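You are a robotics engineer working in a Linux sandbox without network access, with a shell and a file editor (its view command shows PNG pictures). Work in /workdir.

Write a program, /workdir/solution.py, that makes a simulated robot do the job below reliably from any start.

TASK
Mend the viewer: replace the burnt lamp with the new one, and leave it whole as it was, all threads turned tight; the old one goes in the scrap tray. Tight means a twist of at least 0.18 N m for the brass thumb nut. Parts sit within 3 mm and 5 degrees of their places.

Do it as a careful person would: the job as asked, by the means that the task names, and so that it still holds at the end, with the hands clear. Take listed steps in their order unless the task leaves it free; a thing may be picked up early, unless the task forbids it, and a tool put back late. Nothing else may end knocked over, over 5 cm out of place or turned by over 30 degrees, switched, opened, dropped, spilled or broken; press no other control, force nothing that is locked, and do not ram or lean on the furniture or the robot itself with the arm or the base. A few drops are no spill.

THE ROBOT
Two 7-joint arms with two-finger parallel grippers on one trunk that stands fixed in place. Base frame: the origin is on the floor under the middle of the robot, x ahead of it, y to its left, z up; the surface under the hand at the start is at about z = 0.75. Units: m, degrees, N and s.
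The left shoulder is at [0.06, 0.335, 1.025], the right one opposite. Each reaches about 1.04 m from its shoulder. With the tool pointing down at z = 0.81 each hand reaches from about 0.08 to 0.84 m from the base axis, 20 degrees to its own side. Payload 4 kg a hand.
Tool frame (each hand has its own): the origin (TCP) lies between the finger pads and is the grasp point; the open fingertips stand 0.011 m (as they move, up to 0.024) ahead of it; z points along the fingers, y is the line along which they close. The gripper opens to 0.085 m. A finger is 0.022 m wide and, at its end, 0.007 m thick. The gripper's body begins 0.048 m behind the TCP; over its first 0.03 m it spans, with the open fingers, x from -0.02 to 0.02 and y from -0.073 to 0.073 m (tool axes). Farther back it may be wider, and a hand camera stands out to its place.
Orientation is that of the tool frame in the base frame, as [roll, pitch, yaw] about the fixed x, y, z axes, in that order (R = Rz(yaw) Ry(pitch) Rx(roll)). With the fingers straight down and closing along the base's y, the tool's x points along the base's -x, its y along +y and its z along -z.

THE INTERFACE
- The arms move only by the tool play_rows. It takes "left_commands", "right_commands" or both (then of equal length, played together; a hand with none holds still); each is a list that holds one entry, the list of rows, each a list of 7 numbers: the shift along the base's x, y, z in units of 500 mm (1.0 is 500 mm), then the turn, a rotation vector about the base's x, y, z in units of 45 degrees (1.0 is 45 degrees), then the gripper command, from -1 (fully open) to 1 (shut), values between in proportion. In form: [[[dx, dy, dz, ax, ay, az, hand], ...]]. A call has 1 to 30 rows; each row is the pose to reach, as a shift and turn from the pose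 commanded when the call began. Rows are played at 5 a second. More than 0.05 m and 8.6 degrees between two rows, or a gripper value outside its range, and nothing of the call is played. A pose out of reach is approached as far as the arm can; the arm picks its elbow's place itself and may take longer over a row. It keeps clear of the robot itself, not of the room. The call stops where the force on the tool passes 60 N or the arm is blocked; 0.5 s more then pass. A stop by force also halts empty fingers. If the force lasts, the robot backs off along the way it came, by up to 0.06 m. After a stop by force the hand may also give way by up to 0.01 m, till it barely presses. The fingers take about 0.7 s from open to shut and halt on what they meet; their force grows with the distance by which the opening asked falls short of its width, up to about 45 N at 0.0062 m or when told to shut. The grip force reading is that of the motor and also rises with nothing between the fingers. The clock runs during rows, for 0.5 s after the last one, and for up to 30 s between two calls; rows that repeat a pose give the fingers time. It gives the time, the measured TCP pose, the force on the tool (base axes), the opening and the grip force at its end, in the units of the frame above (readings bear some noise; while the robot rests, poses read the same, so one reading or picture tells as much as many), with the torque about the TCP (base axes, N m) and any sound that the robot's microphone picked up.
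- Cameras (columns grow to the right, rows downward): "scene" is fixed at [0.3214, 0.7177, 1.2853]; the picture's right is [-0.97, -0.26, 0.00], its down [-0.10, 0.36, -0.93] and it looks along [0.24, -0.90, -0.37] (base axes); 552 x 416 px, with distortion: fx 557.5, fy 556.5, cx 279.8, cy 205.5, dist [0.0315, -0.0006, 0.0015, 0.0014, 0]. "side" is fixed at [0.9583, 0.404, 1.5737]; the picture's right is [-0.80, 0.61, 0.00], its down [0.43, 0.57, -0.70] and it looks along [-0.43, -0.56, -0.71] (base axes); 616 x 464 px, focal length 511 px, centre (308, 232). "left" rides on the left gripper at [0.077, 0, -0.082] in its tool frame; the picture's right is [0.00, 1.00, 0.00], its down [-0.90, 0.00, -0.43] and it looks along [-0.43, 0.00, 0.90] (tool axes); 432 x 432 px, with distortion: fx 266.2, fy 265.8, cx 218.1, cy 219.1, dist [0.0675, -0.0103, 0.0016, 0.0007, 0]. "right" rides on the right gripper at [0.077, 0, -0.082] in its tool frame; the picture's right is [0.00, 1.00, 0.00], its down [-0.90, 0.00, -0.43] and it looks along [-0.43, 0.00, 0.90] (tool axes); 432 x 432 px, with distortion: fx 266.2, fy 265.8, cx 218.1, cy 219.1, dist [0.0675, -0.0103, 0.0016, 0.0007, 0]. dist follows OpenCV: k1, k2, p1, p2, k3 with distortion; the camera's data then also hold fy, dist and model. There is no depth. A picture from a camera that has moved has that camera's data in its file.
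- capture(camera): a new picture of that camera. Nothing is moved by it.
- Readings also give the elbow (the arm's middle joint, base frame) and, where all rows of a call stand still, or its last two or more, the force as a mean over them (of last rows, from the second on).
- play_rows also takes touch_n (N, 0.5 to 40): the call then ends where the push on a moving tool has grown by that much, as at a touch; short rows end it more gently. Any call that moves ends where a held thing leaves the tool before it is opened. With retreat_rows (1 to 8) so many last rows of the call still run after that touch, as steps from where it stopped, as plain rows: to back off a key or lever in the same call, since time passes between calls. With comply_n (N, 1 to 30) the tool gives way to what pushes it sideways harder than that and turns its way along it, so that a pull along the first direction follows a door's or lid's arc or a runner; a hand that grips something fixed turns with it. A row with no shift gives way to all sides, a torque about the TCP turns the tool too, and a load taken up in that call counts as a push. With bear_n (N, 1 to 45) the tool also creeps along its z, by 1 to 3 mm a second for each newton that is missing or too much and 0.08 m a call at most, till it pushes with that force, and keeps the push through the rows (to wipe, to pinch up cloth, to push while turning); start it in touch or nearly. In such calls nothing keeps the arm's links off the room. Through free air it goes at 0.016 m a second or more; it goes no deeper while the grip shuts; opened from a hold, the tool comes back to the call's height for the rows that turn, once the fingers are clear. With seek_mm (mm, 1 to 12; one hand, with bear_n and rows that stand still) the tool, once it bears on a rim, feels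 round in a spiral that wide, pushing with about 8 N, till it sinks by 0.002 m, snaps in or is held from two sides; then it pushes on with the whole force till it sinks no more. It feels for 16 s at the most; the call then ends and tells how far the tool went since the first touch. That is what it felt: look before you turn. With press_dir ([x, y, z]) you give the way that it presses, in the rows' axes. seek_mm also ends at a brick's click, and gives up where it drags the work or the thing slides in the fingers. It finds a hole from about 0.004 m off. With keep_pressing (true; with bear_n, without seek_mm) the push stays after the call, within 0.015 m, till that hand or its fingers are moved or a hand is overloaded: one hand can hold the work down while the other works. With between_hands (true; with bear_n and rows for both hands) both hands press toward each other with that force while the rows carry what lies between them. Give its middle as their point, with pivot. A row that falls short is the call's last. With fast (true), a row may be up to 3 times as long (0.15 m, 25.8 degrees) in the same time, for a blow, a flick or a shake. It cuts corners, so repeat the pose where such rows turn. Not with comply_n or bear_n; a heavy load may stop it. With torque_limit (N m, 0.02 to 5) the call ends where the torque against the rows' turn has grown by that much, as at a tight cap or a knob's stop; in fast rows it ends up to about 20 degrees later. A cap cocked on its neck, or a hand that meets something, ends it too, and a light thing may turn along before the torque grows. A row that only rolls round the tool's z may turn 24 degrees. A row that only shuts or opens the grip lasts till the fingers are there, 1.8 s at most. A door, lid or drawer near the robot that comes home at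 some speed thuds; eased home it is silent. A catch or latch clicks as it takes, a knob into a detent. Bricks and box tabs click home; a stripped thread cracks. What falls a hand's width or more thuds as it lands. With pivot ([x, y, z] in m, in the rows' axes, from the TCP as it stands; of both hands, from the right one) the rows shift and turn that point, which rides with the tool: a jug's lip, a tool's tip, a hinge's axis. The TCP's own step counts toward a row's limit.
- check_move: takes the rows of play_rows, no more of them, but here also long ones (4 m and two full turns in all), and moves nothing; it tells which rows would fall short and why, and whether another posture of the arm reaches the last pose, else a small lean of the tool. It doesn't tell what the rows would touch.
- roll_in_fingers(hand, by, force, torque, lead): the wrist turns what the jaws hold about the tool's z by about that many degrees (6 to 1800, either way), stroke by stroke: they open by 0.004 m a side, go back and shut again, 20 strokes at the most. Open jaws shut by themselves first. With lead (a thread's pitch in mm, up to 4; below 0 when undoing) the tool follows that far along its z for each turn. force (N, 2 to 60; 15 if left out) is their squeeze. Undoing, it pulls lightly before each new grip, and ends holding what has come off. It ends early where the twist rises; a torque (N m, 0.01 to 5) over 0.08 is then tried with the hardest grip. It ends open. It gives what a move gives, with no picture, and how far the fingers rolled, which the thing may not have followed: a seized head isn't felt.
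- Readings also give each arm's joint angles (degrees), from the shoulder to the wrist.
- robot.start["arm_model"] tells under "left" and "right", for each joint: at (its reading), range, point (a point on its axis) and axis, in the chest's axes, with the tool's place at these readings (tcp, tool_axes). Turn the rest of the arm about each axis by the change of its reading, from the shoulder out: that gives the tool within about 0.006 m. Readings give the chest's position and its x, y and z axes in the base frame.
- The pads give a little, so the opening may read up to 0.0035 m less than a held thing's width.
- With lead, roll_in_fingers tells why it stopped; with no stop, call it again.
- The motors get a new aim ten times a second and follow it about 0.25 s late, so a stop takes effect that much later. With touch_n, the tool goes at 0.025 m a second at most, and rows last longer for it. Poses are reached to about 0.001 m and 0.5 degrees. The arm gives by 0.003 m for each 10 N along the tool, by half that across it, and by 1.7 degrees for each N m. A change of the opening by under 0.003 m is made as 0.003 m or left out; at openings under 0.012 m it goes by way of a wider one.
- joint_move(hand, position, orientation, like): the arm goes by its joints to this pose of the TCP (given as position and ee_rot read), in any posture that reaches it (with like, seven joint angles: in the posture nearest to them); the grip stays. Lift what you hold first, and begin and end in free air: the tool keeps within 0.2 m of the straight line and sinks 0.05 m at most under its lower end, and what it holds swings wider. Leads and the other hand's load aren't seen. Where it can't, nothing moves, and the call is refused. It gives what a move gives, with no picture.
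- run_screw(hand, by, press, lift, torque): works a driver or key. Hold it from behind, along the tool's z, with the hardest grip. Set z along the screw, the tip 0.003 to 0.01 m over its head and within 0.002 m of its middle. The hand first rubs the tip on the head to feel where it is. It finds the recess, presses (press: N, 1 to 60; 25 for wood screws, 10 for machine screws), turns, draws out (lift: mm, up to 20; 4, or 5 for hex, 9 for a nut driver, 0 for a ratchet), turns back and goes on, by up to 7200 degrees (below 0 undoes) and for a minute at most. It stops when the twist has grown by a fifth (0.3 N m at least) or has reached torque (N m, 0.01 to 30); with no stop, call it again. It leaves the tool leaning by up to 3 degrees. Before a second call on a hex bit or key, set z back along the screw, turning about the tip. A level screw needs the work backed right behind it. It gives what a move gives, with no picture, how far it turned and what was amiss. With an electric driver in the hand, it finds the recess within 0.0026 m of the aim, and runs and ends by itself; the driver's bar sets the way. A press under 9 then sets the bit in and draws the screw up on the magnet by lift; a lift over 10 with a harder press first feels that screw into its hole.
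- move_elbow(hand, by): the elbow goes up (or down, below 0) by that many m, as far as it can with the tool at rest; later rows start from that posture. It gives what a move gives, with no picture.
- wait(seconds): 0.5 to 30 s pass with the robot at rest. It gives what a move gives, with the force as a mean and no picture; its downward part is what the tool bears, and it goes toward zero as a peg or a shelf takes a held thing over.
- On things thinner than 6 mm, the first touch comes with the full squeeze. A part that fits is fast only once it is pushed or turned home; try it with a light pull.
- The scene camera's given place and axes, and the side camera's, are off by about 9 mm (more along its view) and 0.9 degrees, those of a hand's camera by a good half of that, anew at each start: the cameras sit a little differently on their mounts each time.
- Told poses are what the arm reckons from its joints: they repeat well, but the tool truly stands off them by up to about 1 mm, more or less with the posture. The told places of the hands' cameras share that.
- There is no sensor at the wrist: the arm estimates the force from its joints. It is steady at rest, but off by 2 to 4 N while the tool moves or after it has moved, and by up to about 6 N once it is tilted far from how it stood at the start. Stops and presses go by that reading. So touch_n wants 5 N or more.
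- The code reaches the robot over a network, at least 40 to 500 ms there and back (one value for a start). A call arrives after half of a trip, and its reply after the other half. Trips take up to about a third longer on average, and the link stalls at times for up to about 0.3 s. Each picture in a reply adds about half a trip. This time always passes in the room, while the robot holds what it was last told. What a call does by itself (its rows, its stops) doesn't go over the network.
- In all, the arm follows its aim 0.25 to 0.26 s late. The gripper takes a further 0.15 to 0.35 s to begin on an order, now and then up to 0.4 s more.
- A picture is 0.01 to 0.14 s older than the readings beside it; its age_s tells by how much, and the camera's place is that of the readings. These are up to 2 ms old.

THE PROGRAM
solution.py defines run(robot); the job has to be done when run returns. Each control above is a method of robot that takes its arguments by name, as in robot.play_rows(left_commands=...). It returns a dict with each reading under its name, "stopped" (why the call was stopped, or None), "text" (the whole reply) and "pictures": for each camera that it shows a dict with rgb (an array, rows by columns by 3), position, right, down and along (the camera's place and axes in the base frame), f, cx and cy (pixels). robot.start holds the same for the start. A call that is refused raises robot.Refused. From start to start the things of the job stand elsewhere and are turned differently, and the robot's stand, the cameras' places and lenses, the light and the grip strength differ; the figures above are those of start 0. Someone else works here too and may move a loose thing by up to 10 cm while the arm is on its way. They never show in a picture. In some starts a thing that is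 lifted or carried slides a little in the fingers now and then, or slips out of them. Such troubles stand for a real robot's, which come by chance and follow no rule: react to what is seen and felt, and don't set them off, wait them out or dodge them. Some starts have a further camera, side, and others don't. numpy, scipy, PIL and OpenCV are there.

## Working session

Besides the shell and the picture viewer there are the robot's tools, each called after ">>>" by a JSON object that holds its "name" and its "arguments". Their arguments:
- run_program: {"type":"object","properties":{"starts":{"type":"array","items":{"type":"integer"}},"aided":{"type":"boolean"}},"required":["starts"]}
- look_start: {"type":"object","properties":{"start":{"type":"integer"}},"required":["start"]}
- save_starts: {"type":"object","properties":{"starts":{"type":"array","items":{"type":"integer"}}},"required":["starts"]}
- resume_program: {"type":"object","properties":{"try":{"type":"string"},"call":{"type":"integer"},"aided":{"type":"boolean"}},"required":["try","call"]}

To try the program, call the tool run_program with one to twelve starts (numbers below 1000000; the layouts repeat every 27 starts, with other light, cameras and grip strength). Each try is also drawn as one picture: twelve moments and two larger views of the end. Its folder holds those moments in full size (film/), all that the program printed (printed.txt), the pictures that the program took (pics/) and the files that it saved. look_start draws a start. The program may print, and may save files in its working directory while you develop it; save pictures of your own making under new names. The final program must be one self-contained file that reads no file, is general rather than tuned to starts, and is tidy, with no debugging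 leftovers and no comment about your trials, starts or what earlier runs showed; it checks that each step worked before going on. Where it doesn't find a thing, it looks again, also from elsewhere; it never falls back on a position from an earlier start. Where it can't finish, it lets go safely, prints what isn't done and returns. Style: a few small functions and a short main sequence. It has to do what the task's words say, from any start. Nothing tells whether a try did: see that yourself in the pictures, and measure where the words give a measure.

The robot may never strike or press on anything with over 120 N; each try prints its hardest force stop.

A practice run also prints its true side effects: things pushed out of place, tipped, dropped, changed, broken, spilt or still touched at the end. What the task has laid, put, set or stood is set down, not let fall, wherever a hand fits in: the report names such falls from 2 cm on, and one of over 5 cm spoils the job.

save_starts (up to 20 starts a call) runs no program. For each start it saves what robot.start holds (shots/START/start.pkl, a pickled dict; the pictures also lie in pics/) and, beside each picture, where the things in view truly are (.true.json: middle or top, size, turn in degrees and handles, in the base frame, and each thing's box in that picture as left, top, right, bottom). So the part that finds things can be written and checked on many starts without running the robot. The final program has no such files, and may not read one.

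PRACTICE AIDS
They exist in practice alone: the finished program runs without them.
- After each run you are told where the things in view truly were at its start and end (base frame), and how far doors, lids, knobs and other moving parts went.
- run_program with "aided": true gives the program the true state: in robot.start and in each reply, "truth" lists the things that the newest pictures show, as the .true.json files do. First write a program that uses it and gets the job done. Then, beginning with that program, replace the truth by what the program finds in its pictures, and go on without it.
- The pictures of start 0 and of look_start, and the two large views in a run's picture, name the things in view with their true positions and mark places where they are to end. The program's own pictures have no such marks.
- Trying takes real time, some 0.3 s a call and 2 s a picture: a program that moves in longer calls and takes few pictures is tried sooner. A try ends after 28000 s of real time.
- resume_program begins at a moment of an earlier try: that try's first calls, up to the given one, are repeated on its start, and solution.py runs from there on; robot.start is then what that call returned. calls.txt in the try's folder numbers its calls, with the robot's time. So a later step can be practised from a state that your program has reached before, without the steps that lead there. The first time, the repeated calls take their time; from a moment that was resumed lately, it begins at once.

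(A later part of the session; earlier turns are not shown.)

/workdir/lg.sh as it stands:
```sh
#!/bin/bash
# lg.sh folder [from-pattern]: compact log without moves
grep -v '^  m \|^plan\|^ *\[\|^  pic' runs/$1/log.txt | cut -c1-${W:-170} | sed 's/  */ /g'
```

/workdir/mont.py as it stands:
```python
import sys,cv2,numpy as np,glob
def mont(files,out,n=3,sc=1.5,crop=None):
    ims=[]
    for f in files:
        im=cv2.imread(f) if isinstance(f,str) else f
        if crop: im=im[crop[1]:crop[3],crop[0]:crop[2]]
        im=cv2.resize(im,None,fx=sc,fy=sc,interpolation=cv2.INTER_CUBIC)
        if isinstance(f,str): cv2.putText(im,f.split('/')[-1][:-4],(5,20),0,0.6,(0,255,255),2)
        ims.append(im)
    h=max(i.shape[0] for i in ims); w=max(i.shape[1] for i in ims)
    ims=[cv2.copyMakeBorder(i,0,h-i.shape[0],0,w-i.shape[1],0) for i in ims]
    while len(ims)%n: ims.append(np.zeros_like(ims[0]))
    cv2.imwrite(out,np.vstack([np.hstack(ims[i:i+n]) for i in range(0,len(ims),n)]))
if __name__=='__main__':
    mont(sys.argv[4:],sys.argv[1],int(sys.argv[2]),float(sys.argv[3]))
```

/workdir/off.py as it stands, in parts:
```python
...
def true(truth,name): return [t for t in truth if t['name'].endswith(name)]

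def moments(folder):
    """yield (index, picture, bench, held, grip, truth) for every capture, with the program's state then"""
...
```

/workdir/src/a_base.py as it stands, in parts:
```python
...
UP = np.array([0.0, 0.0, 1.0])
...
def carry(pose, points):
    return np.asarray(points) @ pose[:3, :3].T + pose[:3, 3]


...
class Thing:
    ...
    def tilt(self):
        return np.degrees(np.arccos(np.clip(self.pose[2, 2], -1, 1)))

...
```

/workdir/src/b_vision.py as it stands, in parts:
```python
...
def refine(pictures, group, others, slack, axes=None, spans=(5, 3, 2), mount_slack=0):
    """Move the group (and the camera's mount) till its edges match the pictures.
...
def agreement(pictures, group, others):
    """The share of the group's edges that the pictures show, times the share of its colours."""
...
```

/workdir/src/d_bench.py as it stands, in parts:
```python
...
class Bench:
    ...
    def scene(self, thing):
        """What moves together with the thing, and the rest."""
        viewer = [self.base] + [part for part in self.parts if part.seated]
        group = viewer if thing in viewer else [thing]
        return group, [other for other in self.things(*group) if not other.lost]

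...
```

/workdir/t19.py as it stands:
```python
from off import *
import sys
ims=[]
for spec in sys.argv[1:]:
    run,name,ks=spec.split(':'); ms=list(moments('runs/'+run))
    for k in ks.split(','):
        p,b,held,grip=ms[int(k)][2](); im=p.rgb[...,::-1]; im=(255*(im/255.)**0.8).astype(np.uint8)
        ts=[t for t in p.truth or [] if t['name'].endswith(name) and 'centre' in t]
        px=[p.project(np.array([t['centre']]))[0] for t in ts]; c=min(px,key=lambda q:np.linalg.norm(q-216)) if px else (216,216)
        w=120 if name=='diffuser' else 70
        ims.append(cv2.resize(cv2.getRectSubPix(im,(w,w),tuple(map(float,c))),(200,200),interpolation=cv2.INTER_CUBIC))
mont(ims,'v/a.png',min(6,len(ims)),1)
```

>>> {"name": "run_program", "arguments": {"starts": [110,113,114,118,119,120,121,122,123,124], "aided": true}}

```text
start 110: the program ran to its end; ended at 1405 s after 684 calls; force stops 0; side effects: none; picture: runs/020_start110/film.png
truly, at the start (base frame, m): viewer base middle [0.642, 0.112, 0.821], turned -43.0 degrees; lamp middle [0.671, -0.107, 0.763], turned -168.0 degrees; white diffuser middle [0.642, 0.112, 0.79], turned -43.0 degrees; stage plate middle [0.642, 0.112, 0.814], turned -43.0 degrees; camera bridge middle [0.642, 0.112, 0.901], turned -43.0 degrees; black spacer sleeve middle [0.59, 0.16, 0.845], turned -43.0 degrees; black spacer sleeve middle [0.693, 0.064, 0.845], turned -43.0 degrees; brass thumb nut middle [0.59, 0.16, 0.889], turned -43.0 degrees; brass thumb nut middle [0.693, 0.064, 0.889], turned -43.0 degrees; scrap tray top [0.57, -0.215, 0.753], turned 90.0 degrees; scrap tray middle [0.57, -0.215, 0.77], turned -90.0 degrees
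truly, at the end (base frame, m): viewer base middle [0.642, 0.112, 0.821], turned -43.0 degrees; lamp middle [0.643, 0.112, 0.785], turned -37.0 degrees; white diffuser middle [0.642, 0.112, 0.79], turned -43.0 degrees; stage plate middle [0.642, 0.112, 0.814], turned -43.0 degrees; camera bridge middle [0.642, 0.112, 0.901], turned -43.0 degrees; black spacer sleeve middle [0.591, 0.16, 0.845], turned -44.0 degrees; black spacer sleeve middle [0.693, 0.064, 0.845], turned 63.0 degrees; brass thumb nut middle [0.591, 0.16, 0.889], turned -177.0 degrees; brass thumb nut middle [0.693, 0.064, 0.89], turned 12.0 degrees; burnt lamp middle [0.572, -0.215, 0.766], turned 6.0 degrees; scrap tray top [0.57, -0.215, 0.753], turned 90.0 degrees
Starting over: the part slipped out of the fingers.
Starting over: the sleeve is not where it should be.
Starting over: the bridge is not where it should be.
Starting over: the part slipped out of the fingers.

start 113: the program ran to its end; ended at 1842 s after 813 calls; force stops 0; side effects: none; picture: runs/020_start113/film.png
truly, at the start (base frame, m): viewer base middle [0.672, -0.025, 0.821], turned -109.0 degrees; lamp middle [0.548, -0.014, 0.763], turned -68.0 degrees; white diffuser middle [0.672, -0.025, 0.79], turned -109.0 degrees; stage plate middle [0.672, -0.025, 0.814], turned -109.0 degrees; camera bridge middle [0.672, -0.025, 0.901], turned -109.0 degrees; black spacer sleeve middle [0.695, 0.042, 0.845], turned -109.0 degrees; black spacer sleeve middle [0.65, -0.091, 0.845], turned -109.0 degrees; brass thumb nut middle [0.695, 0.042, 0.889], turned -109.0 degrees; brass thumb nut middle [0.65, -0.091, 0.889], turned -109.0 degrees; scrap tray top [0.523, -0.156, 0.753], turned -87.0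 degrees
truly, at the end (base frame, m): viewer base middle [0.672, -0.025, 0.821], turned -109.0 degrees; lamp middle [0.672, -0.025, 0.785], turned 13.0 degrees; white diffuser middle [0.672, -0.024, 0.79], turned -37.0 degrees; stage plate middle [0.672, -0.024, 0.814], turned -109.0 degrees; camera bridge middle [0.672, -0.024, 0.901], turned -109.0 degrees; black spacer sleeve middle [0.694, 0.041, 0.845], turned -26.0 degrees; black spacer sleeve middle [0.649, -0.091, 0.845], turned -158.0 degrees; brass thumb nut middle [0.695, 0.042, 0.889], turned 180.0 degrees; brass thumb nut middle [0.65, -0.091, 0.89], turned -45.0 degrees; burnt lamp middle [0.524, -0.155, 0.766], turned -125.0 degrees; scrap tray top [0.523, -0.156, 0.753], turned -87.0 degrees; leaflet middle [0.864, -0.093, 0.883], turned -88.0 degrees; scrap tray middle [0.523, -0.156, 0.77], turned 93.0 degrees
Starting over: the part slipped out of the fingers.
Starting over: the part slipped out of the fingers.
Starting over: the part slipped out of the fingers.
Starting over: the fingers met something on the way to the diffuser.
Starting over: the part slipped out of the fingers.
Starting over: the part slipped out of the fingers.
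Starting over: the part slipped out of the fingers.
Starting over: the part slipped out of the fingers.
Starting over: the bridge is not where it should be.
Starting over: the part slipped out of the fingers.
Starting over: the part slipped out of the fingers.
Starting over: the part slipped out of the fingers.

start 114: the program ran to its end; ended at 5291 s after 2352 calls; force stops 0; side effects: none; picture: runs/020_start114/film.png
truly, at the start (base frame, m): viewer base middle [0.583, 0.149, 0.821], turned -81.0 degrees; lamp middle [0.426, 0.11, 0.763], turned -47.0 degrees; white diffuser middle [0.583, 0.149, 0.79], turned -81.0 degrees; stage plate middle [0.583, 0.149, 0.814], turned -81.0 degrees; camera bridge middle [0.583, 0.149, 0.901], turned -81.0 degrees; black spacer sleeve middle [0.572, 0.219, 0.845], turned -81.0 degrees; black spacer sleeve middle [0.593, 0.08, 0.845], turned -81.0 degrees; brass thumb nut middle [0.572, 0.219, 0.889], turned -81.0 degrees; brass thumb nut middle [0.593, 0.08, 0.889], turned -81.0 degrees; scrap tray top [0.602, -0.117, 0.753], turned 82.0 degrees; scrap tray middle [0.602, -0.117, 0.77], turned -98.0 degrees
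truly, at the end (base frame, m): viewer base middle [0.583, 0.149, 0.821], turned -81.0 degrees; lamp middle [0.583, 0.15, 0.785], turned 61.0 degrees; white diffuser middle [0.582, 0.149, 0.79], turned 12.0 degrees; stage plate middle [0.582, 0.15, 0.814], turned -81.0 degrees; camera bridge middle [0.583, 0.149, 0.901], turned -81.0 degrees; black spacer sleeve middle [0.572, 0.218, 0.845], turned -73.0 degrees; black spacer sleeve middle [0.593, 0.08, 0.845], turned -82.0 degrees; brass thumb nut middle [0.593, 0.08, 0.89], turned -154.0 degrees; brass thumb nut middle [0.227, -0.247, 0.757], turned -157.0 degrees; burnt lamp middle [0.604, -0.117, 0.766], turned -87.0 degrees; scrap tray top [0.602, -0.117, 0.753], turned 82.0 degrees; yellow catch cup middle [0.605, 0.485, 0.771], turned -90.0 degrees; red catch cup middle [0.695, 0.485, 0.771], turned -90.0 degrees; stepped roller middle [0.618, 0.584, 0.773], turned 90.0 degrees; green catch cup middle [0.515, 0.485, 0.771], turned -90.0 degrees; roller rest middle [0.625, 0.615, 0.763], turned 0.0 degrees
Starting over: the part slipped out of the fingers.
Starting over: the part slipped out of the fingers.
Starting over: the bridge is not where it should be.
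Starting over: the part slipped out of the fingers.
Starting over: the part slipped out of the fingers.
Starting over: the part slipped out of the fingers.
Starting over: there is no room to take the nut.
Starting over: there is no room to take the nut.
Starting over: there is no room to take the nut.
Starting over: there is no room to take the nut.
Starting over: the fingers missed the nut.
Starting over: the fingers missed the nut.
Starting over: the nut is not where it should be.
Starting over: there is no room to take the nut.
Starting over: there is no room to take the nut.
Starting over: there is no room to take the nut.
Starting over: there is no room to take the nut.
Starting over: there is no room to take the nut.
Starting over: there is no room to take the nut.
Starting over: there is no room to take the nut.
Starting over: there is no room to take the nut.
Starting over: there is no room to take the nut.
Starting over: there is no room to take the nut.
Starting over: there is no room to take the nut.
Starting over: there is no room to take the nut.
Starting over: there is no room to take the nut.
Starting over: there is no room to take the nut.
Starting over: there is no room to take the nut.
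Starting over: there is no room to take the nut.
Starting over: there is no room to take the nut.
Starting over: there is no room to take the nut.
Starting over: there is no room to take the nut.
Stopped, because the nut could not be set into its place. Not done: nut into its place, nut tight, nut tight

start 118: the program ran to its end; ended at 1486 s after 692 calls; force stops 0; side effects: none; picture: runs/020_start118/film.png
truly, at the start (base frame, m): viewer base middle [0.525, 0.071, 0.821], turned -100.0 degrees; lamp middle [0.562, -0.086, 0.763], turned 131.0 degrees; white diffuser middle [0.525, 0.071, 0.79], turned -100.0 degrees; stage plate middle [0.525, 0.071, 0.814], turned -100.0 degrees; camera bridge middle [0.525, 0.071, 0.901], turned -100.0 degrees; black spacer sleeve middle [0.537, 0.14, 0.845], turned -100.0 degrees; black spacer sleeve middle [0.512, 0.002, 0.845], turned -100.0 degrees; brass thumb nut middle [0.537, 0.14, 0.889], turned -100.0 degrees; brass thumb nut middle [0.512, 0.002, 0.889], turned -100.0 degrees; scrap tray top [0.52, -0.265, 0.753], turned 90.0 degrees; scrap tray middle [0.52, -0.265, 0.77], turned -90.0 degrees
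truly, at the end (base frame, m): viewer base middle [0.524, 0.071, 0.821], turned -100.0 degrees; lamp middle [0.525, 0.071, 0.785], turned 141.0 degrees; white diffuser middle [0.525, 0.071, 0.79], turned -99.0 degrees; stage plate middle [0.525, 0.071, 0.814], turned -101.0 degrees; camera bridge middle [0.524, 0.072, 0.901], turned -101.0 degrees; black spacer sleeve middle [0.538, 0.14, 0.845], turned -96.0 degrees; black spacer sleeve middle [0.512, 0.002, 0.845], turned -85.0 degrees; brass thumb nut middle [0.537, 0.14, 0.889], turned 41.0 degrees; brass thumb nut middle [0.512, 0.002, 0.889], turned -86.0 degrees; burnt lamp middle [0.518, -0.265, 0.768], turned -97.0 degrees; scrap tray top [0.52, -0.265, 0.753], turned 90.0 degrees; leaflet middle [0.807, -0.055, 0.883], turned -93.0 degrees; green catch cup middle [0.515, 0.435, 0.771], turned -90.0 degrees; yellow catch cup middle [0.605, 0.435, 0.771], turned -90.0 degrees
Starting over: the part slipped out of the fingers.
Starting over: the part slipped out of the fingers.
Starting over: the part slipped out of the fingers.
Starting over: the fingers missed the new lamp.
Starting over: the part slipped out of the fingers.
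Starting over: the part slipped out of the fingers.

start 119: the program ran to its end; ended at 1492 s after 774 calls; force stops 0; side effects: none; picture: runs/020_start119/film.png
truly, at the start (base frame, m): viewer base middle [0.523, -0.049, 0.821], turned -80.0 degrees; lamp middle [0.589, 0.124, 0.763], turned 96.0 degrees; white diffuser middle [0.523, -0.049, 0.79], turned -80.0 degrees; stage plate middle [0.523, -0.049, 0.814], turned -80.0 degrees; camera bridge middle [0.523, -0.049, 0.901], turned -80.0 degrees; black spacer sleeve middle [0.512, 0.02, 0.845], turned -80.0 degrees; black spacer sleeve middle [0.535, -0.118, 0.845], turned -80.0 degrees; brass thumb nut middle [0.512, 0.02, 0.889], turned -80.0 degrees; brass thumb nut middle [0.535, -0.118, 0.889], turned -80.0 degrees; scrap tray top [0.693, -0.109, 0.753], turned -98.0 degrees
truly, at the end (base frame, m): viewer base middle [0.523, -0.049, 0.821], turned -80.0 degrees; lamp middle [0.523, -0.048, 0.785], turned -173.0 degrees; white diffuser middle [0.523, -0.049, 0.79], turned 4.0 degrees; stage plate middle [0.524, -0.048, 0.814], turned -80.0 degrees; camera bridge middle [0.523, -0.049, 0.901], turned -81.0 degrees; black spacer sleeve middle [0.511, 0.02, 0.845], turned -80.0 degrees; black spacer sleeve middle [0.535, -0.118, 0.845], turned -104.0 degrees; brass thumb nut middle [0.511, 0.02, 0.889], turned -154.0 degrees; brass thumb nut middle [0.535, -0.118, 0.889], turned -10.0 degrees; burnt lamp middle [0.693, -0.108, 0.766], turned -166.0 degrees; scrap tray top [0.693, -0.109, 0.753], turned -98.0 degrees; scrap tray middle [0.693, -0.109, 0.77], turned 82.0 degrees
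Starting over: the part slipped out of the fingers.
Starting over: the part slipped out of the fingers.
Starting over: the part slipped out of the fingers.

start 120: the program ran to its end; ended at 1392 s after 713 calls; force stops 0; side effects: none; picture: runs/020_start120/film.png
truly, at the start (base frame, m): viewer base middle [0.488, 0.062, 0.821], turned -88.0 degrees; lamp middle [0.721, 0.161, 0.763], turned 169.0 degrees; white diffuser middle [0.488, 0.062, 0.79], turned -88.0 degrees; stage plate middle [0.488, 0.062, 0.814], turned -88.0 degrees; camera bridge middle [0.488, 0.062, 0.901], turned -88.0 degrees; black spacer sleeve middle [0.485, 0.132, 0.845], turned -88.0 degrees; black spacer sleeve middle [0.491, -0.008, 0.845], turned -88.0 degrees; brass thumb nut middle [0.485, 0.132, 0.889], turned -88.0 degrees; brass thumb nut middle [0.491, -0.008, 0.889], turned -88.0 degrees; scrap tray top [0.702, -0.034, 0.753], turned 76.0 degrees
truly, at the end (base frame, m): viewer base middle [0.487, 0.062, 0.821], turned -87.0 degrees; lamp middle [0.487, 0.061, 0.785], turned -85.0 degrees; white diffuser middle [0.487, 0.062, 0.79], turned 25.0 degrees; stage plate middle [0.487, 0.062, 0.814], turned -87.0 degrees; camera bridge middle [0.487, 0.062, 0.901], turned -88.0 degrees; black spacer sleeve middle [0.484, 0.132, 0.845], turned -16.0 degrees; black spacer sleeve middle [0.49, -0.008, 0.845], turned -87.0 degrees; brass thumb nut middle [0.484, 0.132, 0.889], turned 49.0 degrees; brass thumb nut middle [0.49, -0.008, 0.89], turned -149.0 degrees; burnt lamp middle [0.703, -0.033, 0.766], turned 172.0 degrees; scrap tray top [0.702, -0.034, 0.753], turned 76.0 degrees; scrap tray middle [0.702, -0.034, 0.77], turned -104.0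 degrees
Starting over: the part slipped out of the fingers.
Starting over: the part slipped out of the fingers.
Starting over: the part slipped out of the fingers.
Starting over: the part slipped out of the fingers.
Starting over: the part slipped out of the fingers.

start 121: the program ran to its end; ended at 2029 s after 956 calls; force stops 0; side effects: none; picture: runs/020_start121/film.png
truly, at the start (base frame, m): viewer base middle [0.635, -0.005, 0.821], turned -58.0 degrees; lamp middle [0.64, 0.169, 0.763], turned 122.0 degrees; white diffuser middle [0.635, -0.005, 0.79], turned -58.0 degrees; stage plate middle [0.635, -0.005, 0.814], turned -58.0 degrees; camera bridge middle [0.635, -0.005, 0.901], turned -58.0 degrees; black spacer sleeve middle [0.598, 0.054, 0.845], turned -58.0 degrees; black spacer sleeve middle [0.672, -0.065, 0.845], turned -58.0 degrees; brass thumb nut middle [0.598, 0.054, 0.889], turned -58.0 degrees; brass thumb nut middle [0.672, -0.065, 0.889], turned -58.0 degrees; scrap tray top [0.57, -0.315, 0.753], turned 90.0 degrees; scrap tray middle [0.57, -0.315, 0.77], turned -90.0 degrees
truly, at the end (base frame, m): viewer base middle [0.635, -0.006, 0.821], turned -58.0 degrees; lamp middle [0.635, -0.006, 0.785], turned -109.0 degrees; white diffuser middle [0.635, -0.006, 0.79], turned -59.0 degrees; stage plate middle [0.634, -0.006, 0.814], turned -59.0 degrees; camera bridge middle [0.634, -0.006, 0.901], turned -59.0 degrees; black spacer sleeve middle [0.598, 0.054, 0.845], turned 94.0 degrees; black spacer sleeve middle [0.671, -0.065, 0.845], turned 149.0 degrees; brass thumb nut middle [0.598, 0.054, 0.889], turned -100.0 degrees; brass thumb nut middle [0.671, -0.065, 0.89], turned 106.0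 degrees; burnt lamp middle [0.571, -0.317, 0.766], turned -124.0 degrees; scrap tray top [0.57, -0.315, 0.753], turned 90.0 degrees; leaflet middle [0.859, -0.148, 0.883], turned -94.0 degrees
Starting over: the part slipped out of the fingers.
Starting over: the part slipped out of the fingers.
Starting over: the part slipped out of the fingers.

start 122: the program ran to its end; ended at 515 s after 233 calls; force stops 0; side effects: none; picture: runs/020_start122/film.png
truly, at the start (base frame, m): viewer base middle [0.685, 0.042, 0.821], turned -119.0 degrees; lamp middle [0.409, 0.177, 0.763], turned -159.0 degrees; white diffuser middle [0.685, 0.042, 0.79], turned -119.0 degrees; stage plate middle [0.685, 0.042, 0.814], turned -119.0 degrees; camera bridge middle [0.685, 0.042, 0.901], turned -119.0 degrees; black spacer sleeve middle [0.719, 0.103, 0.845], turned -119.0 degrees; black spacer sleeve middle [0.651, -0.019, 0.845], turned -119.0 degrees; brass thumb nut middle [0.719, 0.103, 0.889], turned -119.0 degrees; brass thumb nut middle [0.651, -0.019, 0.889], turned -119.0 degrees; scrap tray top [0.57, -0.215, 0.753], turned 90.0 degrees
truly, at the end (base frame, m): viewer base middle [0.685, 0.042, 0.821], turned -119.0 degrees; lamp middle [0.409, 0.177, 0.763], turned -159.0 degrees; white diffuser middle [0.685, 0.042, 0.79], turned -119.0 degrees; stage plate middle [0.685, 0.042, 0.814], turned -119.0 degrees; camera bridge middle [0.685, 0.042, 0.901], turned -119.0 degrees; black spacer sleeve middle [0.719, 0.103, 0.845], turned -119.0 degrees; black spacer sleeve middle [0.651, -0.019, 0.845], turned -119.0 degrees; brass thumb nut middle [0.669, 0.469, 0.764], turned 131.0 degrees; brass thumb nut middle [0.651, -0.019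, 0.889], turned -119.0 degrees; scrap tray top [0.57, -0.215, 0.753], turned 90.0 degrees; yellow catch cup middle [0.633, 0.509, 0.771], turned -89.0 degrees; stepped roller middle [0.668, 0.584, 0.773], turned 90.0 degrees; red catch cup middle [0.745, 0.485, 0.771], turned -90.0 degrees; green catch cup middle [0.565, 0.485, 0.771], turned -90.0 degrees; roller rest middle [0.675, 0.615, 0.763], turned 0.0 degrees; stepped roller middle [0.668, 0.646, 0.773], turned 90.0 degrees
Starting over: the part slipped out of the fingers.
Starting over: there is no room to take the nut.
Starting over: there is no room to take the nut.
Starting over: there is no room to take the nut.
Starting over: there is no room to take the nut.
Starting over: there is no room to take the nut.
Starting over: there is no room to take the nut.
Starting over: there is no room to take the nut.
Starting over: there is no room to take the nut.
Starting over: there is no room to take the nut.
Starting over: there is no room to take the nut.
Starting over: there is no room to take the nut.
Starting over: there is no room to take the nut.
Starting over: there is no room to take the nut.
Starting over: there is no room to take the nut.
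Starting over: there is no room to take the nut.
Starting over: there is no room to take the nut.
Starting over: there is no room to take the nut.
Starting over: there is no room to take the nut.
Starting over: there is no room to take the nut.
Stopped, because the nut could not be set aside. Not done: nut aside, nut aside, bridge aside, sleeve aside, sleeve aside, plate aside, diffuser aside, burnt lamp into the tray, new lamp into its place, nut into its place, nut tight, nut tight

start 123: the program ran to its end; ended at 1706 s after 739 calls; force stops 0; side effects: none; picture: runs/020_start123/film.png
truly, at the start (base frame, m): viewer base middle [0.637, 0.2, 0.821], turned -58.0 degrees; lamp middle [0.682, -0.11, 0.763], turned 148.0 degrees; white diffuser middle [0.637, 0.2, 0.79], turned -58.0 degrees; stage plate middle [0.637, 0.2, 0.814], turned -58.0 degrees; camera bridge middle [0.637, 0.2, 0.901], turned -58.0 degrees; black spacer sleeve middle [0.6, 0.259, 0.845], turned -58.0 degrees; black spacer sleeve middle [0.674, 0.14, 0.845], turned -58.0 degrees; brass thumb nut middle [0.6, 0.259, 0.889], turned -58.0 degrees; brass thumb nut middle [0.674, 0.14, 0.889], turned -58.0 degrees; scrap tray top [0.562, -0.006, 0.753], turned -82.0 degrees; scrap tray middle [0.562, -0.006, 0.77], turned 98.0 degrees
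truly, at the end (base frame, m): viewer base middle [0.637, 0.2, 0.821], turned -58.0 degrees; white diffuser middle [0.637, 0.2, 0.79], turned -58.0 degrees; stage plate middle [0.637, 0.2, 0.814], turned -58.0 degrees; camera bridge middle [0.636, 0.2, 0.901], turned -59.0 degrees; black spacer sleeve middle [0.6, 0.26, 0.845], turned 75.0 degrees; black spacer sleeve middle [0.673, 0.14, 0.845], turned -47.0 degrees; brass thumb nut middle [0.6, 0.259, 0.889], turned -154.0 degrees; brass thumb nut middle [0.673, 0.14, 0.889], turned 98.0 degrees; burnt lamp middle [0.563, -0.006, 0.766], turned -64.0 degrees; scrap tray top [0.562, -0.006, 0.753], turned -82.0 degrees; green catch cup middle [0.565, 0.485, 0.771], turned -90.0 degrees; yellow catch cup middle [0.655, 0.485, 0.771], turned -90.0 degrees; scrap tray middle [0.562, -0.006, 0.77], turned 98.0 degrees; red catch cup middle [0.745, 0.485, 0.771], turned -90.0 degrees; leaflet middle [0.892, 0.05, 0.883], turned -97.0 degrees; stepped roller middle [0.668, 0.583, 0.773], turned 90.0 degrees
Starting over: the part slipped out of the fingers.
Starting over: the nut is not where it should be.
Starting over: the part slipped out of the fingers.
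Starting over: the part slipped out of the fingers.
Starting over: the part slipped out of the fingers.
Starting over: the part slipped out of the fingers.
Starting over: the part slipped out of the fingers.
Starting over: the part slipped out of the fingers.

start 124: the program ran to its end; ended at 946 s after 510 calls; force stops 0; side effects: none; picture: runs/020_start124/film.png
truly, at the start (base frame, m): viewer base middle [0.487, 0.061, 0.821], turned -50.0 degrees; lamp middle [0.7, 0.058, 0.763], turned -68.0 degrees; white diffuser middle [0.487, 0.061, 0.79], turned -50.0 degrees; stage plate middle [0.487, 0.061, 0.814], turned -50.0 degrees; camera bridge middle [0.487, 0.061, 0.901], turned -50.0 degrees; black spacer sleeve middle [0.442, 0.114, 0.845], turned -50.0 degrees; black spacer sleeve middle [0.532, 0.007, 0.845], turned -50.0 degrees; brass thumb nut middle [0.442, 0.114, 0.889], turned -50.0 degrees; brass thumb nut middle [0.532, 0.007, 0.889], turned -50.0 degrees; scrap tray top [0.687, -0.116, 0.753], turned -113.0 degrees
truly, at the end (base frame, m): viewer base middle [0.486, 0.06, 0.821], turned -49.0 degrees; lamp middle [0.486, 0.061, 0.785], turned 53.0 degrees; white diffuser middle [0.486, 0.061, 0.79], turned 83.0 degrees; stage plate middle [0.533, -0.004, 0.79], turned -53.0 degrees; camera bridge middle [0.39, -0.064, 0.781], turned -60.0 degrees; black spacer sleeve middle [0.44, 0.113, 0.797], turned -54.0 degrees; black spacer sleeve middle [0.533, 0.007, 0.83], turned -48.0 degrees; brass thumb nut middle [0.405, 0.236, 0.757], turned 75.0 degrees; brass thumb nut middle [0.619, 0.116, 0.757], turned 11.0 degrees; burnt lamp middle [0.686, -0.117, 0.766], turned 0.0 degrees; scrap tray top [0.687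, -0.116, 0.753], turned -113.0 degrees; scrap tray middle [0.687, -0.116, 0.77], turned 67.0 degrees
Starting over: the part slipped out of the fingers.
Starting over: the part slipped out of the fingers.
Starting over: the part slipped out of the fingers.
Starting over: the fingers missed the plate.
Starting over: the base is not where it should be.
Starting over: the base is not where it should be.
Stopped, because the base is not to be found. Not done: bridge into its place, nut into its place, nut into its place, nut tight, nut tight
```

```bash
cd /workdir; grep -h 'AFTER' runs/020_*/log.txt | cut -c1-48 | paste - - ; grep -c INJECT runs/020_*/log.txt | cut -d: -f2 | paste -s; ./lg.sh 020_start124 | awk '/INJECT plate/{f=1} f' | cut -c1-175 | grep -v '^hold\|^search' | head -40; grep 'lamp' runs/020_start123/log.txt | tail -2 | cut -c1-160
```

```text
AFTER lean 0 advance [ 2. -6.  1.  3.] [(1.0, 't	AFTER lean 0 advance [0. 0. 0. 0.] [(0.0, 'the t
AFTER lean 9 advance [9.] [] grip 31.9	AFTER lean 0 advance [0. 0. 0. 0.] [(1.0, 'the t
AFTER lean 0 advance [7. 3. 1. 3.] [(0.0, 'the t	AFTER lean 0 advance [0. 0. 0. 0.] [(2.0, 'the t
AFTER lean 0 advance [5. 0. 2. 1.] [(2.0, 'the t	AFTER lean 0 advance [0. 0. 0. 0.] [(1.0, 'the t
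AFTER lean 0 advance [8. 0. 1. 2.] [(1.0, 'the t	AFTER lean 0 advance [0. 0. 0. 0.] [(1.0, 'the t
AFTER lean 10 advance [5.] [] grip 35.8	AFTER lean 0 advance [0. 0. 0. 0.] [(1.0, 'the t
AFTER lean 0 advance [5. 0. 0. 0.] [(1.0, 'the t	AFTER lean 0 advance [0. 0. 0. 0.] [(11.0, 'the 
2	6	4	5	3	5	3	1	4	3
INJECT plate [0.6028, 0.1464, 0.8449] 0.0
!! mishap the part slipped out of the fingers
FIT close plate 0.64 [0.6169 0.1573 0.757 ] tilt 17.4 moved [-0.3 -2.9 7. ] err [-1.1 -1.2 -0.3] tilt 18 dyaw 0.3
== plate aside
FIT confirm plate 0.57 [0.6173 0.1576 0.757 ] tilt 17.4 moved [0.4 0.2 0. ] err [-0.7 -1. -0.3] tilt 18 dyaw 0.5
!! mishap the fingers missed the plate
FIT close plate 0.69 [0.6326 0.1737 0.75 ] tilt 0.0 moved [0. 0. 0.] err [-0.4 -1.3 0. ] tilt 0 dyaw 0.2
== plate into its place
FIT confirm plate 0.69 [0.6328 0.1739 0.75 ] tilt 0.0 moved [0.2 0.2 0. ] err [-0.2 -1.1 0. ] tilt 0 dyaw 0.2
FIT held plate 0.00 [0.4019 0.0276 0.9206] tilt 0.4 moved [0. 0. 0.] err [-49.1 57.6 4.6] tilt 3 dyaw 0.4
FIT confirm base 0.68 [0.4855 0.0581 0.75 ] tilt 0.0 moved [-0.7 -1.5 0. ] err [-0.5 -1.9 -0.5] tilt 0 dyaw -0.5
shift 1.9
FIT held plate 0.00 [0.4868 0.0601 0.9007] tilt 0.2 moved [0. 0. 0.] err [-49.2 58.1 4.7] tilt 3 dyaw 0.4
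FIT held plate 0.00 [0.4867 0.0598 0.8859] tilt 0.2 moved [0. 0. 0.] err [-48.3 57.8 4.9] tilt 3 dyaw 0.4
FIT held plate 0.00 [0.4865 0.0596 0.8097] tilt 0.5 moved [0. 0. 0.] err [-49.6 57.6 4.7] tilt 3 dyaw 0.4
FIT confirm plate 0.25 [0.4858 0.0589 0.808 ] tilt 0.0 moved [0. 0. 0.] err [-47.2 62.9 24. ] tilt 24 dyaw 3.7
shift 1.5
!! mishap the base is not where it should be
FIT close base 0.37 [0.4856 0.0596 0.75 ] tilt 0.0 moved [0. 0. 0.] err [-0.4 -0.4 -0.5] tilt 0 dyaw -0.1
FIT close base 0.37 [0.4854 0.0598 0.75 ] tilt 0.0 moved [0. 0. 0.] err [-0.6 -0.2 -0.5] tilt 0 dyaw -0.2
FIT close base 0.37 [0.4856 0.059 0.75 ] tilt 0.0 moved [0. 0. 0.] err [-0.4 -1. -0.5] tilt 0 dyaw -0.2
FIT close base 0.38 [0.4857 0.059 0.75 ] tilt 0.0 moved [0. 0. 0.] err [-0.3 -1. -0.5] tilt 0 dyaw -0.2
FIT close base 0.20 [ 0.9607 -0.1661 0.75 ] tilt 0.0 moved [0. 0. 0.] err [ 474.7 -226.1 -0.5] tilt 0 dyaw 29.4
== sleeve into its place
FIT confirm sleeve 0.75 [ 0.5392 -0.1258 0.75 ] tilt 0.0 moved [ 0.1 -0. 0. ] err [-0.8 -0.8 0. ] tilt 0 dyaw 0.0
FIT held sleeve 0.00 [0.5323 0.0057 0.9211] tilt 0.3 moved [0. 0. 0.] err [ 0.2 -0.3 -0.9] tilt 0 dyaw 0.0
FIT confirm base 0.31 [0.4867 0.0591 0.75 ] tilt 0.0 moved [1. 0.2 0. ] err [ 0.7 -0.9 -0.5] tilt 0 dyaw -0.1
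shift 1.3
FIT held sleeve 0.00 [0.5311 0.0059 0.901 ] tilt 0.3 moved [0. 0. 0.] err [ 0. -0.1 -1. ] tilt 0 dyaw 0.0
FIT held sleeve 0.00 [0.5315 0.0057 0.886 ] tilt 0.3 moved [0. 0. 0.] err [ 0.4 -1.3 -1. ] tilt 0 dyaw 0.0
FIT held sleeve 0.00 [0.5318 0.006 0.8196] tilt 0.2 moved [0. 0. 0.] err [-0.2 -1. -1.4] tilt 0 dyaw 0.0
FIT confirm sleeve 0.32 [0.5323 0.0062 0.82 ] tilt 0.0 moved [0. 0. 0.] err [-0.7 -0.8 15. ] tilt 1 dyaw 0.0
== sleeve into its place
FIT confirm sleeve 0.73 [0.5089 0.2196 0.75 ] tilt 0.0 moved [-0.2 0.4 0. ] err [-0.1 -1.4 0. ] tilt 0 dyaw 0.0
FIT held sleeve 0.00 [0.4399 0.1119 0.9215] tilt 0.1 moved [0. 0. 0.] err [-1.2 -0.2 0.5] tilt 0 dyaw 0.0
FIT confirm base 0.38 [0.4861 0.0588 0.75 ] tilt 0.0 moved [ 0.3 -0.2 0. ] err [ 0.1 -1.2 -0.5] tilt 0 dyaw -0.3
FIT held sleeve 0.00 [0.4407 0.1122 0.9012] tilt 0.1 moved [0. 0. 0.] err [-0.4 -0.9 0.2] tilt 0 dyaw 0.0
FIT held sleeve 0.00 [0.4404 0.1123 0.8865] tilt 0.1 moved [0. 0. 0.] err [-0.7 -0.8 0.5] tilt 0 dyaw 0.0
FIT held sleeve 0.00 [0.44 0.112 0.8198] tilt 0.1 moved [0. 0. 0.] err [-0.1 -1.1 -0.2] tilt 0 dyaw 0.0
FIT confirm sleeve 0.26 [0.4408 0.112 0.82 ] tilt 0.0 moved [0. 0. 0.] err [ 0.8 -1. 48. ] tilt 0 dyaw 0.0
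FIT held new lamp 0.00 [0.6376 0.2005 0.7722] tilt 0.1 moved [-0.  -0.  -0.5] err [ 0.7  0.5 -1.8] tilt 0 dyaw 0.0
FIT confirm new lamp 0.71 [0.6372 0.2005 0.772 ] tilt 0.0 moved [0. 0. 0.] err [0.2 0.5 0. ] tilt 0 dyaw 0.0
```

```bash
cd /workdir && python3 - <<'EOF'
import cv2,glob
from mont import mont
ims=[]
for r in ('020_start124','020_start122'):
    fs=sorted(glob.glob(f'runs/{r}/film/*')); print(r,[f.split('/')[-1] for f in fs][-5:])
    im=cv2.imread(f'runs/{r}/film.png'); ims.append(im[600:,40:1240])
cv2.imwrite('v/a.png',cv2.vconcat(ims))
EOF
```

```text
020_start124 ['07_428s.png', '08_591s.png', '09_698s.png', '10_824s.png', '11_946s.png']
020_start122 ['07_212s.png', '08_276s.png', '09_347s.png', '10_435s.png', '11_515s.png']
```

View /workdir/v/a.png

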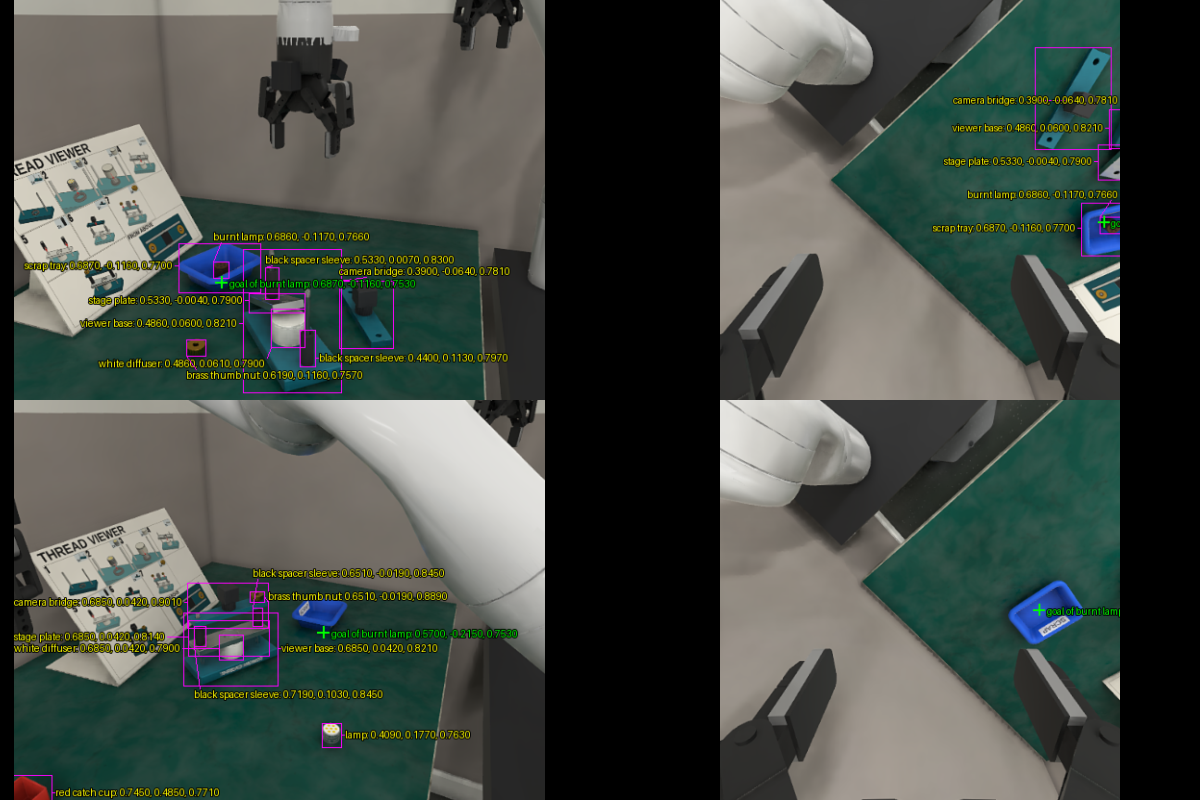

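```bash
cd /workdir && cat > t26.py <<'EOF'
from off import *
import sys,collections
res=collections.defaultdict(list)
for run in sys.argv[1:]:
    prev=None
    for k,st,make in moments(run):
        if st['held'] is not None and prev!=st['held']:
            p,b,held,grip=make(); o=b.scene(held)[1]; pose=held.pose
            a=agreement([p],[held],o); r=refine([p],[held],o,(0.001,0.001,0.001,0.02,0.02,0.02),spans=(3,2))
            ts=[t for t in true(p.truth or [],held.name.split()[-1]) if 'centre' in t]; e=min([np.linalg.norm(carry(pose,held.length/2*UP)-t['centre']) for t in ts] or [np.nan])
            res[held.name].append((round(r,2),round(a,2),round(e*1e3,1),round(held.tilt()),run[-3:],k))
        prev=st['held']
for n,v in res.items():
    v.sort(); print(n,len(v),'median',v[len(v)//2][:2],[tuple(map(lambda x:float(x) if not isinstance(x,(str,int)) else x,q)) for q in v[:6]])
EOF
python3 t26.py runs/020_* runs/019_* runs/018_*; cat runs/018_*/log.txt runs/019_start1{08,09,11,12,15,16,17}/log.txt runs/020_start1{10,13,18,19,20,21,23}/log.txt | grep 'FIT confirm' | sed 's/new lamp/newlamp/;s/burnt lamp/burntlamp/' | python3 -c "
import sys,collections,re,numpy as np
d=collections.defaultdict(list)
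for l in sys.stdin:
    w=l.replace('[',' ').replace(']',' ').split(); d[w[2],float(w[6])>0.76].append(float(w[3]))
for k in sorted(d): v=sorted(d[k]); print(k,len(v),v[:7],np.median(v))"; python3 t19.py 020_start122:nut:12,13,14,15,16,17,18,19; grep -n 'INJECT\|FIT close nut\|  pic 1[0-9] ' runs/020_start122/log.txt | head -14 | cut -c1-140
```

```text
nut 196 median (np.float64(0.77), np.float64(0.43)) [(0.28, 0.18, 2.4, 3, '113', 42), (0.35, 0.31, 0.7, 2, '112', 152), (0.41, 0.34, 0.6, 0, '112', 138), (0.47, 0.25, 1.2, 3, '112', 14), (0.57, 0.32, 3.8, 2, '110', 234), (0.59, 0.48, 1.1, 1, '112', 133)]
bridge 61 median (np.float64(0.66), np.float64(0.56)) [(0.34, 0.27, 5.7, 102, '114', 46), (0.47, 0.42, nan, 1, 't83', 87), (0.48, 0.4, 1.4, 1, '110', 203), (0.52, 0.33, nan, 1, 't81', 82), (0.56, 0.32, nan, 1, 't79', 82), (0.56, 0.46, nan, 1, 't81', 22)]
sleeve 144 median (np.float64(0.68), np.float64(0.52)) [(0.31, 0.25, 0.5, 96, '121', 132), (0.41, 0.37, 1.1, 65, '110', 188), (0.45, 0.34, nan, 2, 't79', 68), (0.46, 0.32, 1.9, 90, '121', 169), (0.47, 0.35, 1.9, 90, '119', 112), (0.47, 0.55, 1.6, 1, '110', 114)]
plate 69 median (np.float64(0.6), np.float64(0.49)) [(0.13, 0.14, 75.7, 3, '124', 84), (0.43, 0.42, 2.5, 1, '113', 48), (0.5, 0.42, nan, 5, 't79', 61), (0.51, 0.4, nan, 2, 't80', 61), (0.51, 0.46, nan, 5, 't81', 61), (0.53, 0.42, 1.5, 1, '113', 86)]
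diffuser 63 median (np.float64(0.76), np.float64(0.5)) [(0.29, 0.27, 1.2, 0, '113', 73), (0.43, 0.41, 6.5, 1, '114', 102), (0.6, 0.2, nan, 3, 't79', 38), (0.64, 0.41, 1.2, 0, '124', 66), (0.67, 0.39, 1.3, 0, '109', 54), (0.67, 0.49, nan, 0, 't82', 38)]
burnt lamp 33 median (np.float64(0.76), np.float64(0.72)) [(0.54, 0.38, 0.7, 90, '110', 132), (0.55, 0.44, 1.9, 90, '111', 84), (0.58, 0.47, 1.1, 4, '124', 48), (0.64, 0.45, 1.4, 91, '118', 60), (0.65, 0.4, nan, 5, 't79', 42), (0.65, 0.62, nan, 3, 't80', 42)]
new lamp 29 median (np.float64(0.76), np.float64(0.63)) [(0.62, 0.38, nan, 1, 't81', 47), (0.62, 0.47, nan, 1, 't79', 47), (0.65, 0.54, 1.1, 1, '116', 59), (0.66, 0.62, 0.7, 2, '120', 59), (0.68, 0.56, 1.1, 1, '108', 47), (0.68, 0.6, 1.3, 1, '124', 53)]
('base', False) 192 [0.37, 0.41, 0.46, 0.47, 0.48, 0.5, 0.5] 0.65
('bridge', False) 55 [0.0, 0.01, 0.03, 0.59, 0.62, 0.63, 0.63] 0.74
('bridge', True) 49 [0.57, 0.58, 0.59, 0.63, 0.64, 0.66, 0.66] 0.7
('burntlamp', False) 23 [0.43, 0.46, 0.46, 0.47, 0.49, 0.49, 0.5] 0.53
('burntlamp', True) 34 [0.31, 0.34, 0.38, 0.41, 0.44, 0.53, 0.54] 0.62
('diffuser', False) 53 [0.48, 0.65, 0.68, 0.73, 0.73, 0.74, 0.75] 0.82
('diffuser', True) 49 [0.69, 0.7, 0.72, 0.72, 0.73, 0.74, 0.74] 0.79
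('newlamp', False) 28 [0.52, 0.54, 0.58, 0.59, 0.6, 0.61, 0.62] 0.65
('newlamp', True) 24 [0.63, 0.71, 0.73, 0.74, 0.74, 0.74, 0.75] 0.785
('nut', False) 114 [0.63, 0.7, 0.71, 0.71, 0.71, 0.72, 0.72] 0.75
('nut', True) 233 [0.07, 0.36, 0.45, 0.48, 0.51, 0.52, 0.53] 0.66
('plate', False) 54 [0.54, 0.55, 0.57, 0.57, 0.58, 0.58, 0.58] 0.68
('plate', True) 52 [0.55, 0.56, 0.57, 0.57, 0.57, 0.58, 0.58] 0.68
('sleeve', False) 139 [0.05, 0.35, 0.38, 0.39, 0.43, 0.48, 0.55] 0.69
('sleeve', True) 98 [0.56, 0.57, 0.58, 0.58, 0.58, 0.59, 0.59] 0.66
('tray', False) 24 [0.45, 0.48, 0.49, 0.49, 0.5, 0.51, 0.51] 0.54
36:  pic 10 call 26
38:  pic 11 call 28
40:  pic 12 call 30
46:  pic 13 call 32
91:  pic 14 call 75
93:INJECT nut [0.7188, 0.1564, 0.9297] 0.0
98:  pic 15 call 80
101:  pic 16 call 82
103:  pic 17 call 84
105:  pic 18 call 86
106:FIT close nut 0.57 [0.6626 0.4646 0.765 ] tilt 90.0 moved [0. 0. 0.] err [-0.9  0.6  1. ] tilt 90 dyaw 0.0
113:  pic 19 call 88
121:FIT close nut 0.65 [0.6622 0.4643 0.765 ] tilt 90.0 moved [0. 0. 0.] err [-1.2  0.3  1. ] tilt 90 dyaw 0.0
136:FIT close nut 0.60 [0.662  0.4646 0.765 ] tilt 90.0 moved [0. 0. 0.] err [-1.2  0.3  1. ] tilt 90 dyaw 0.0
```

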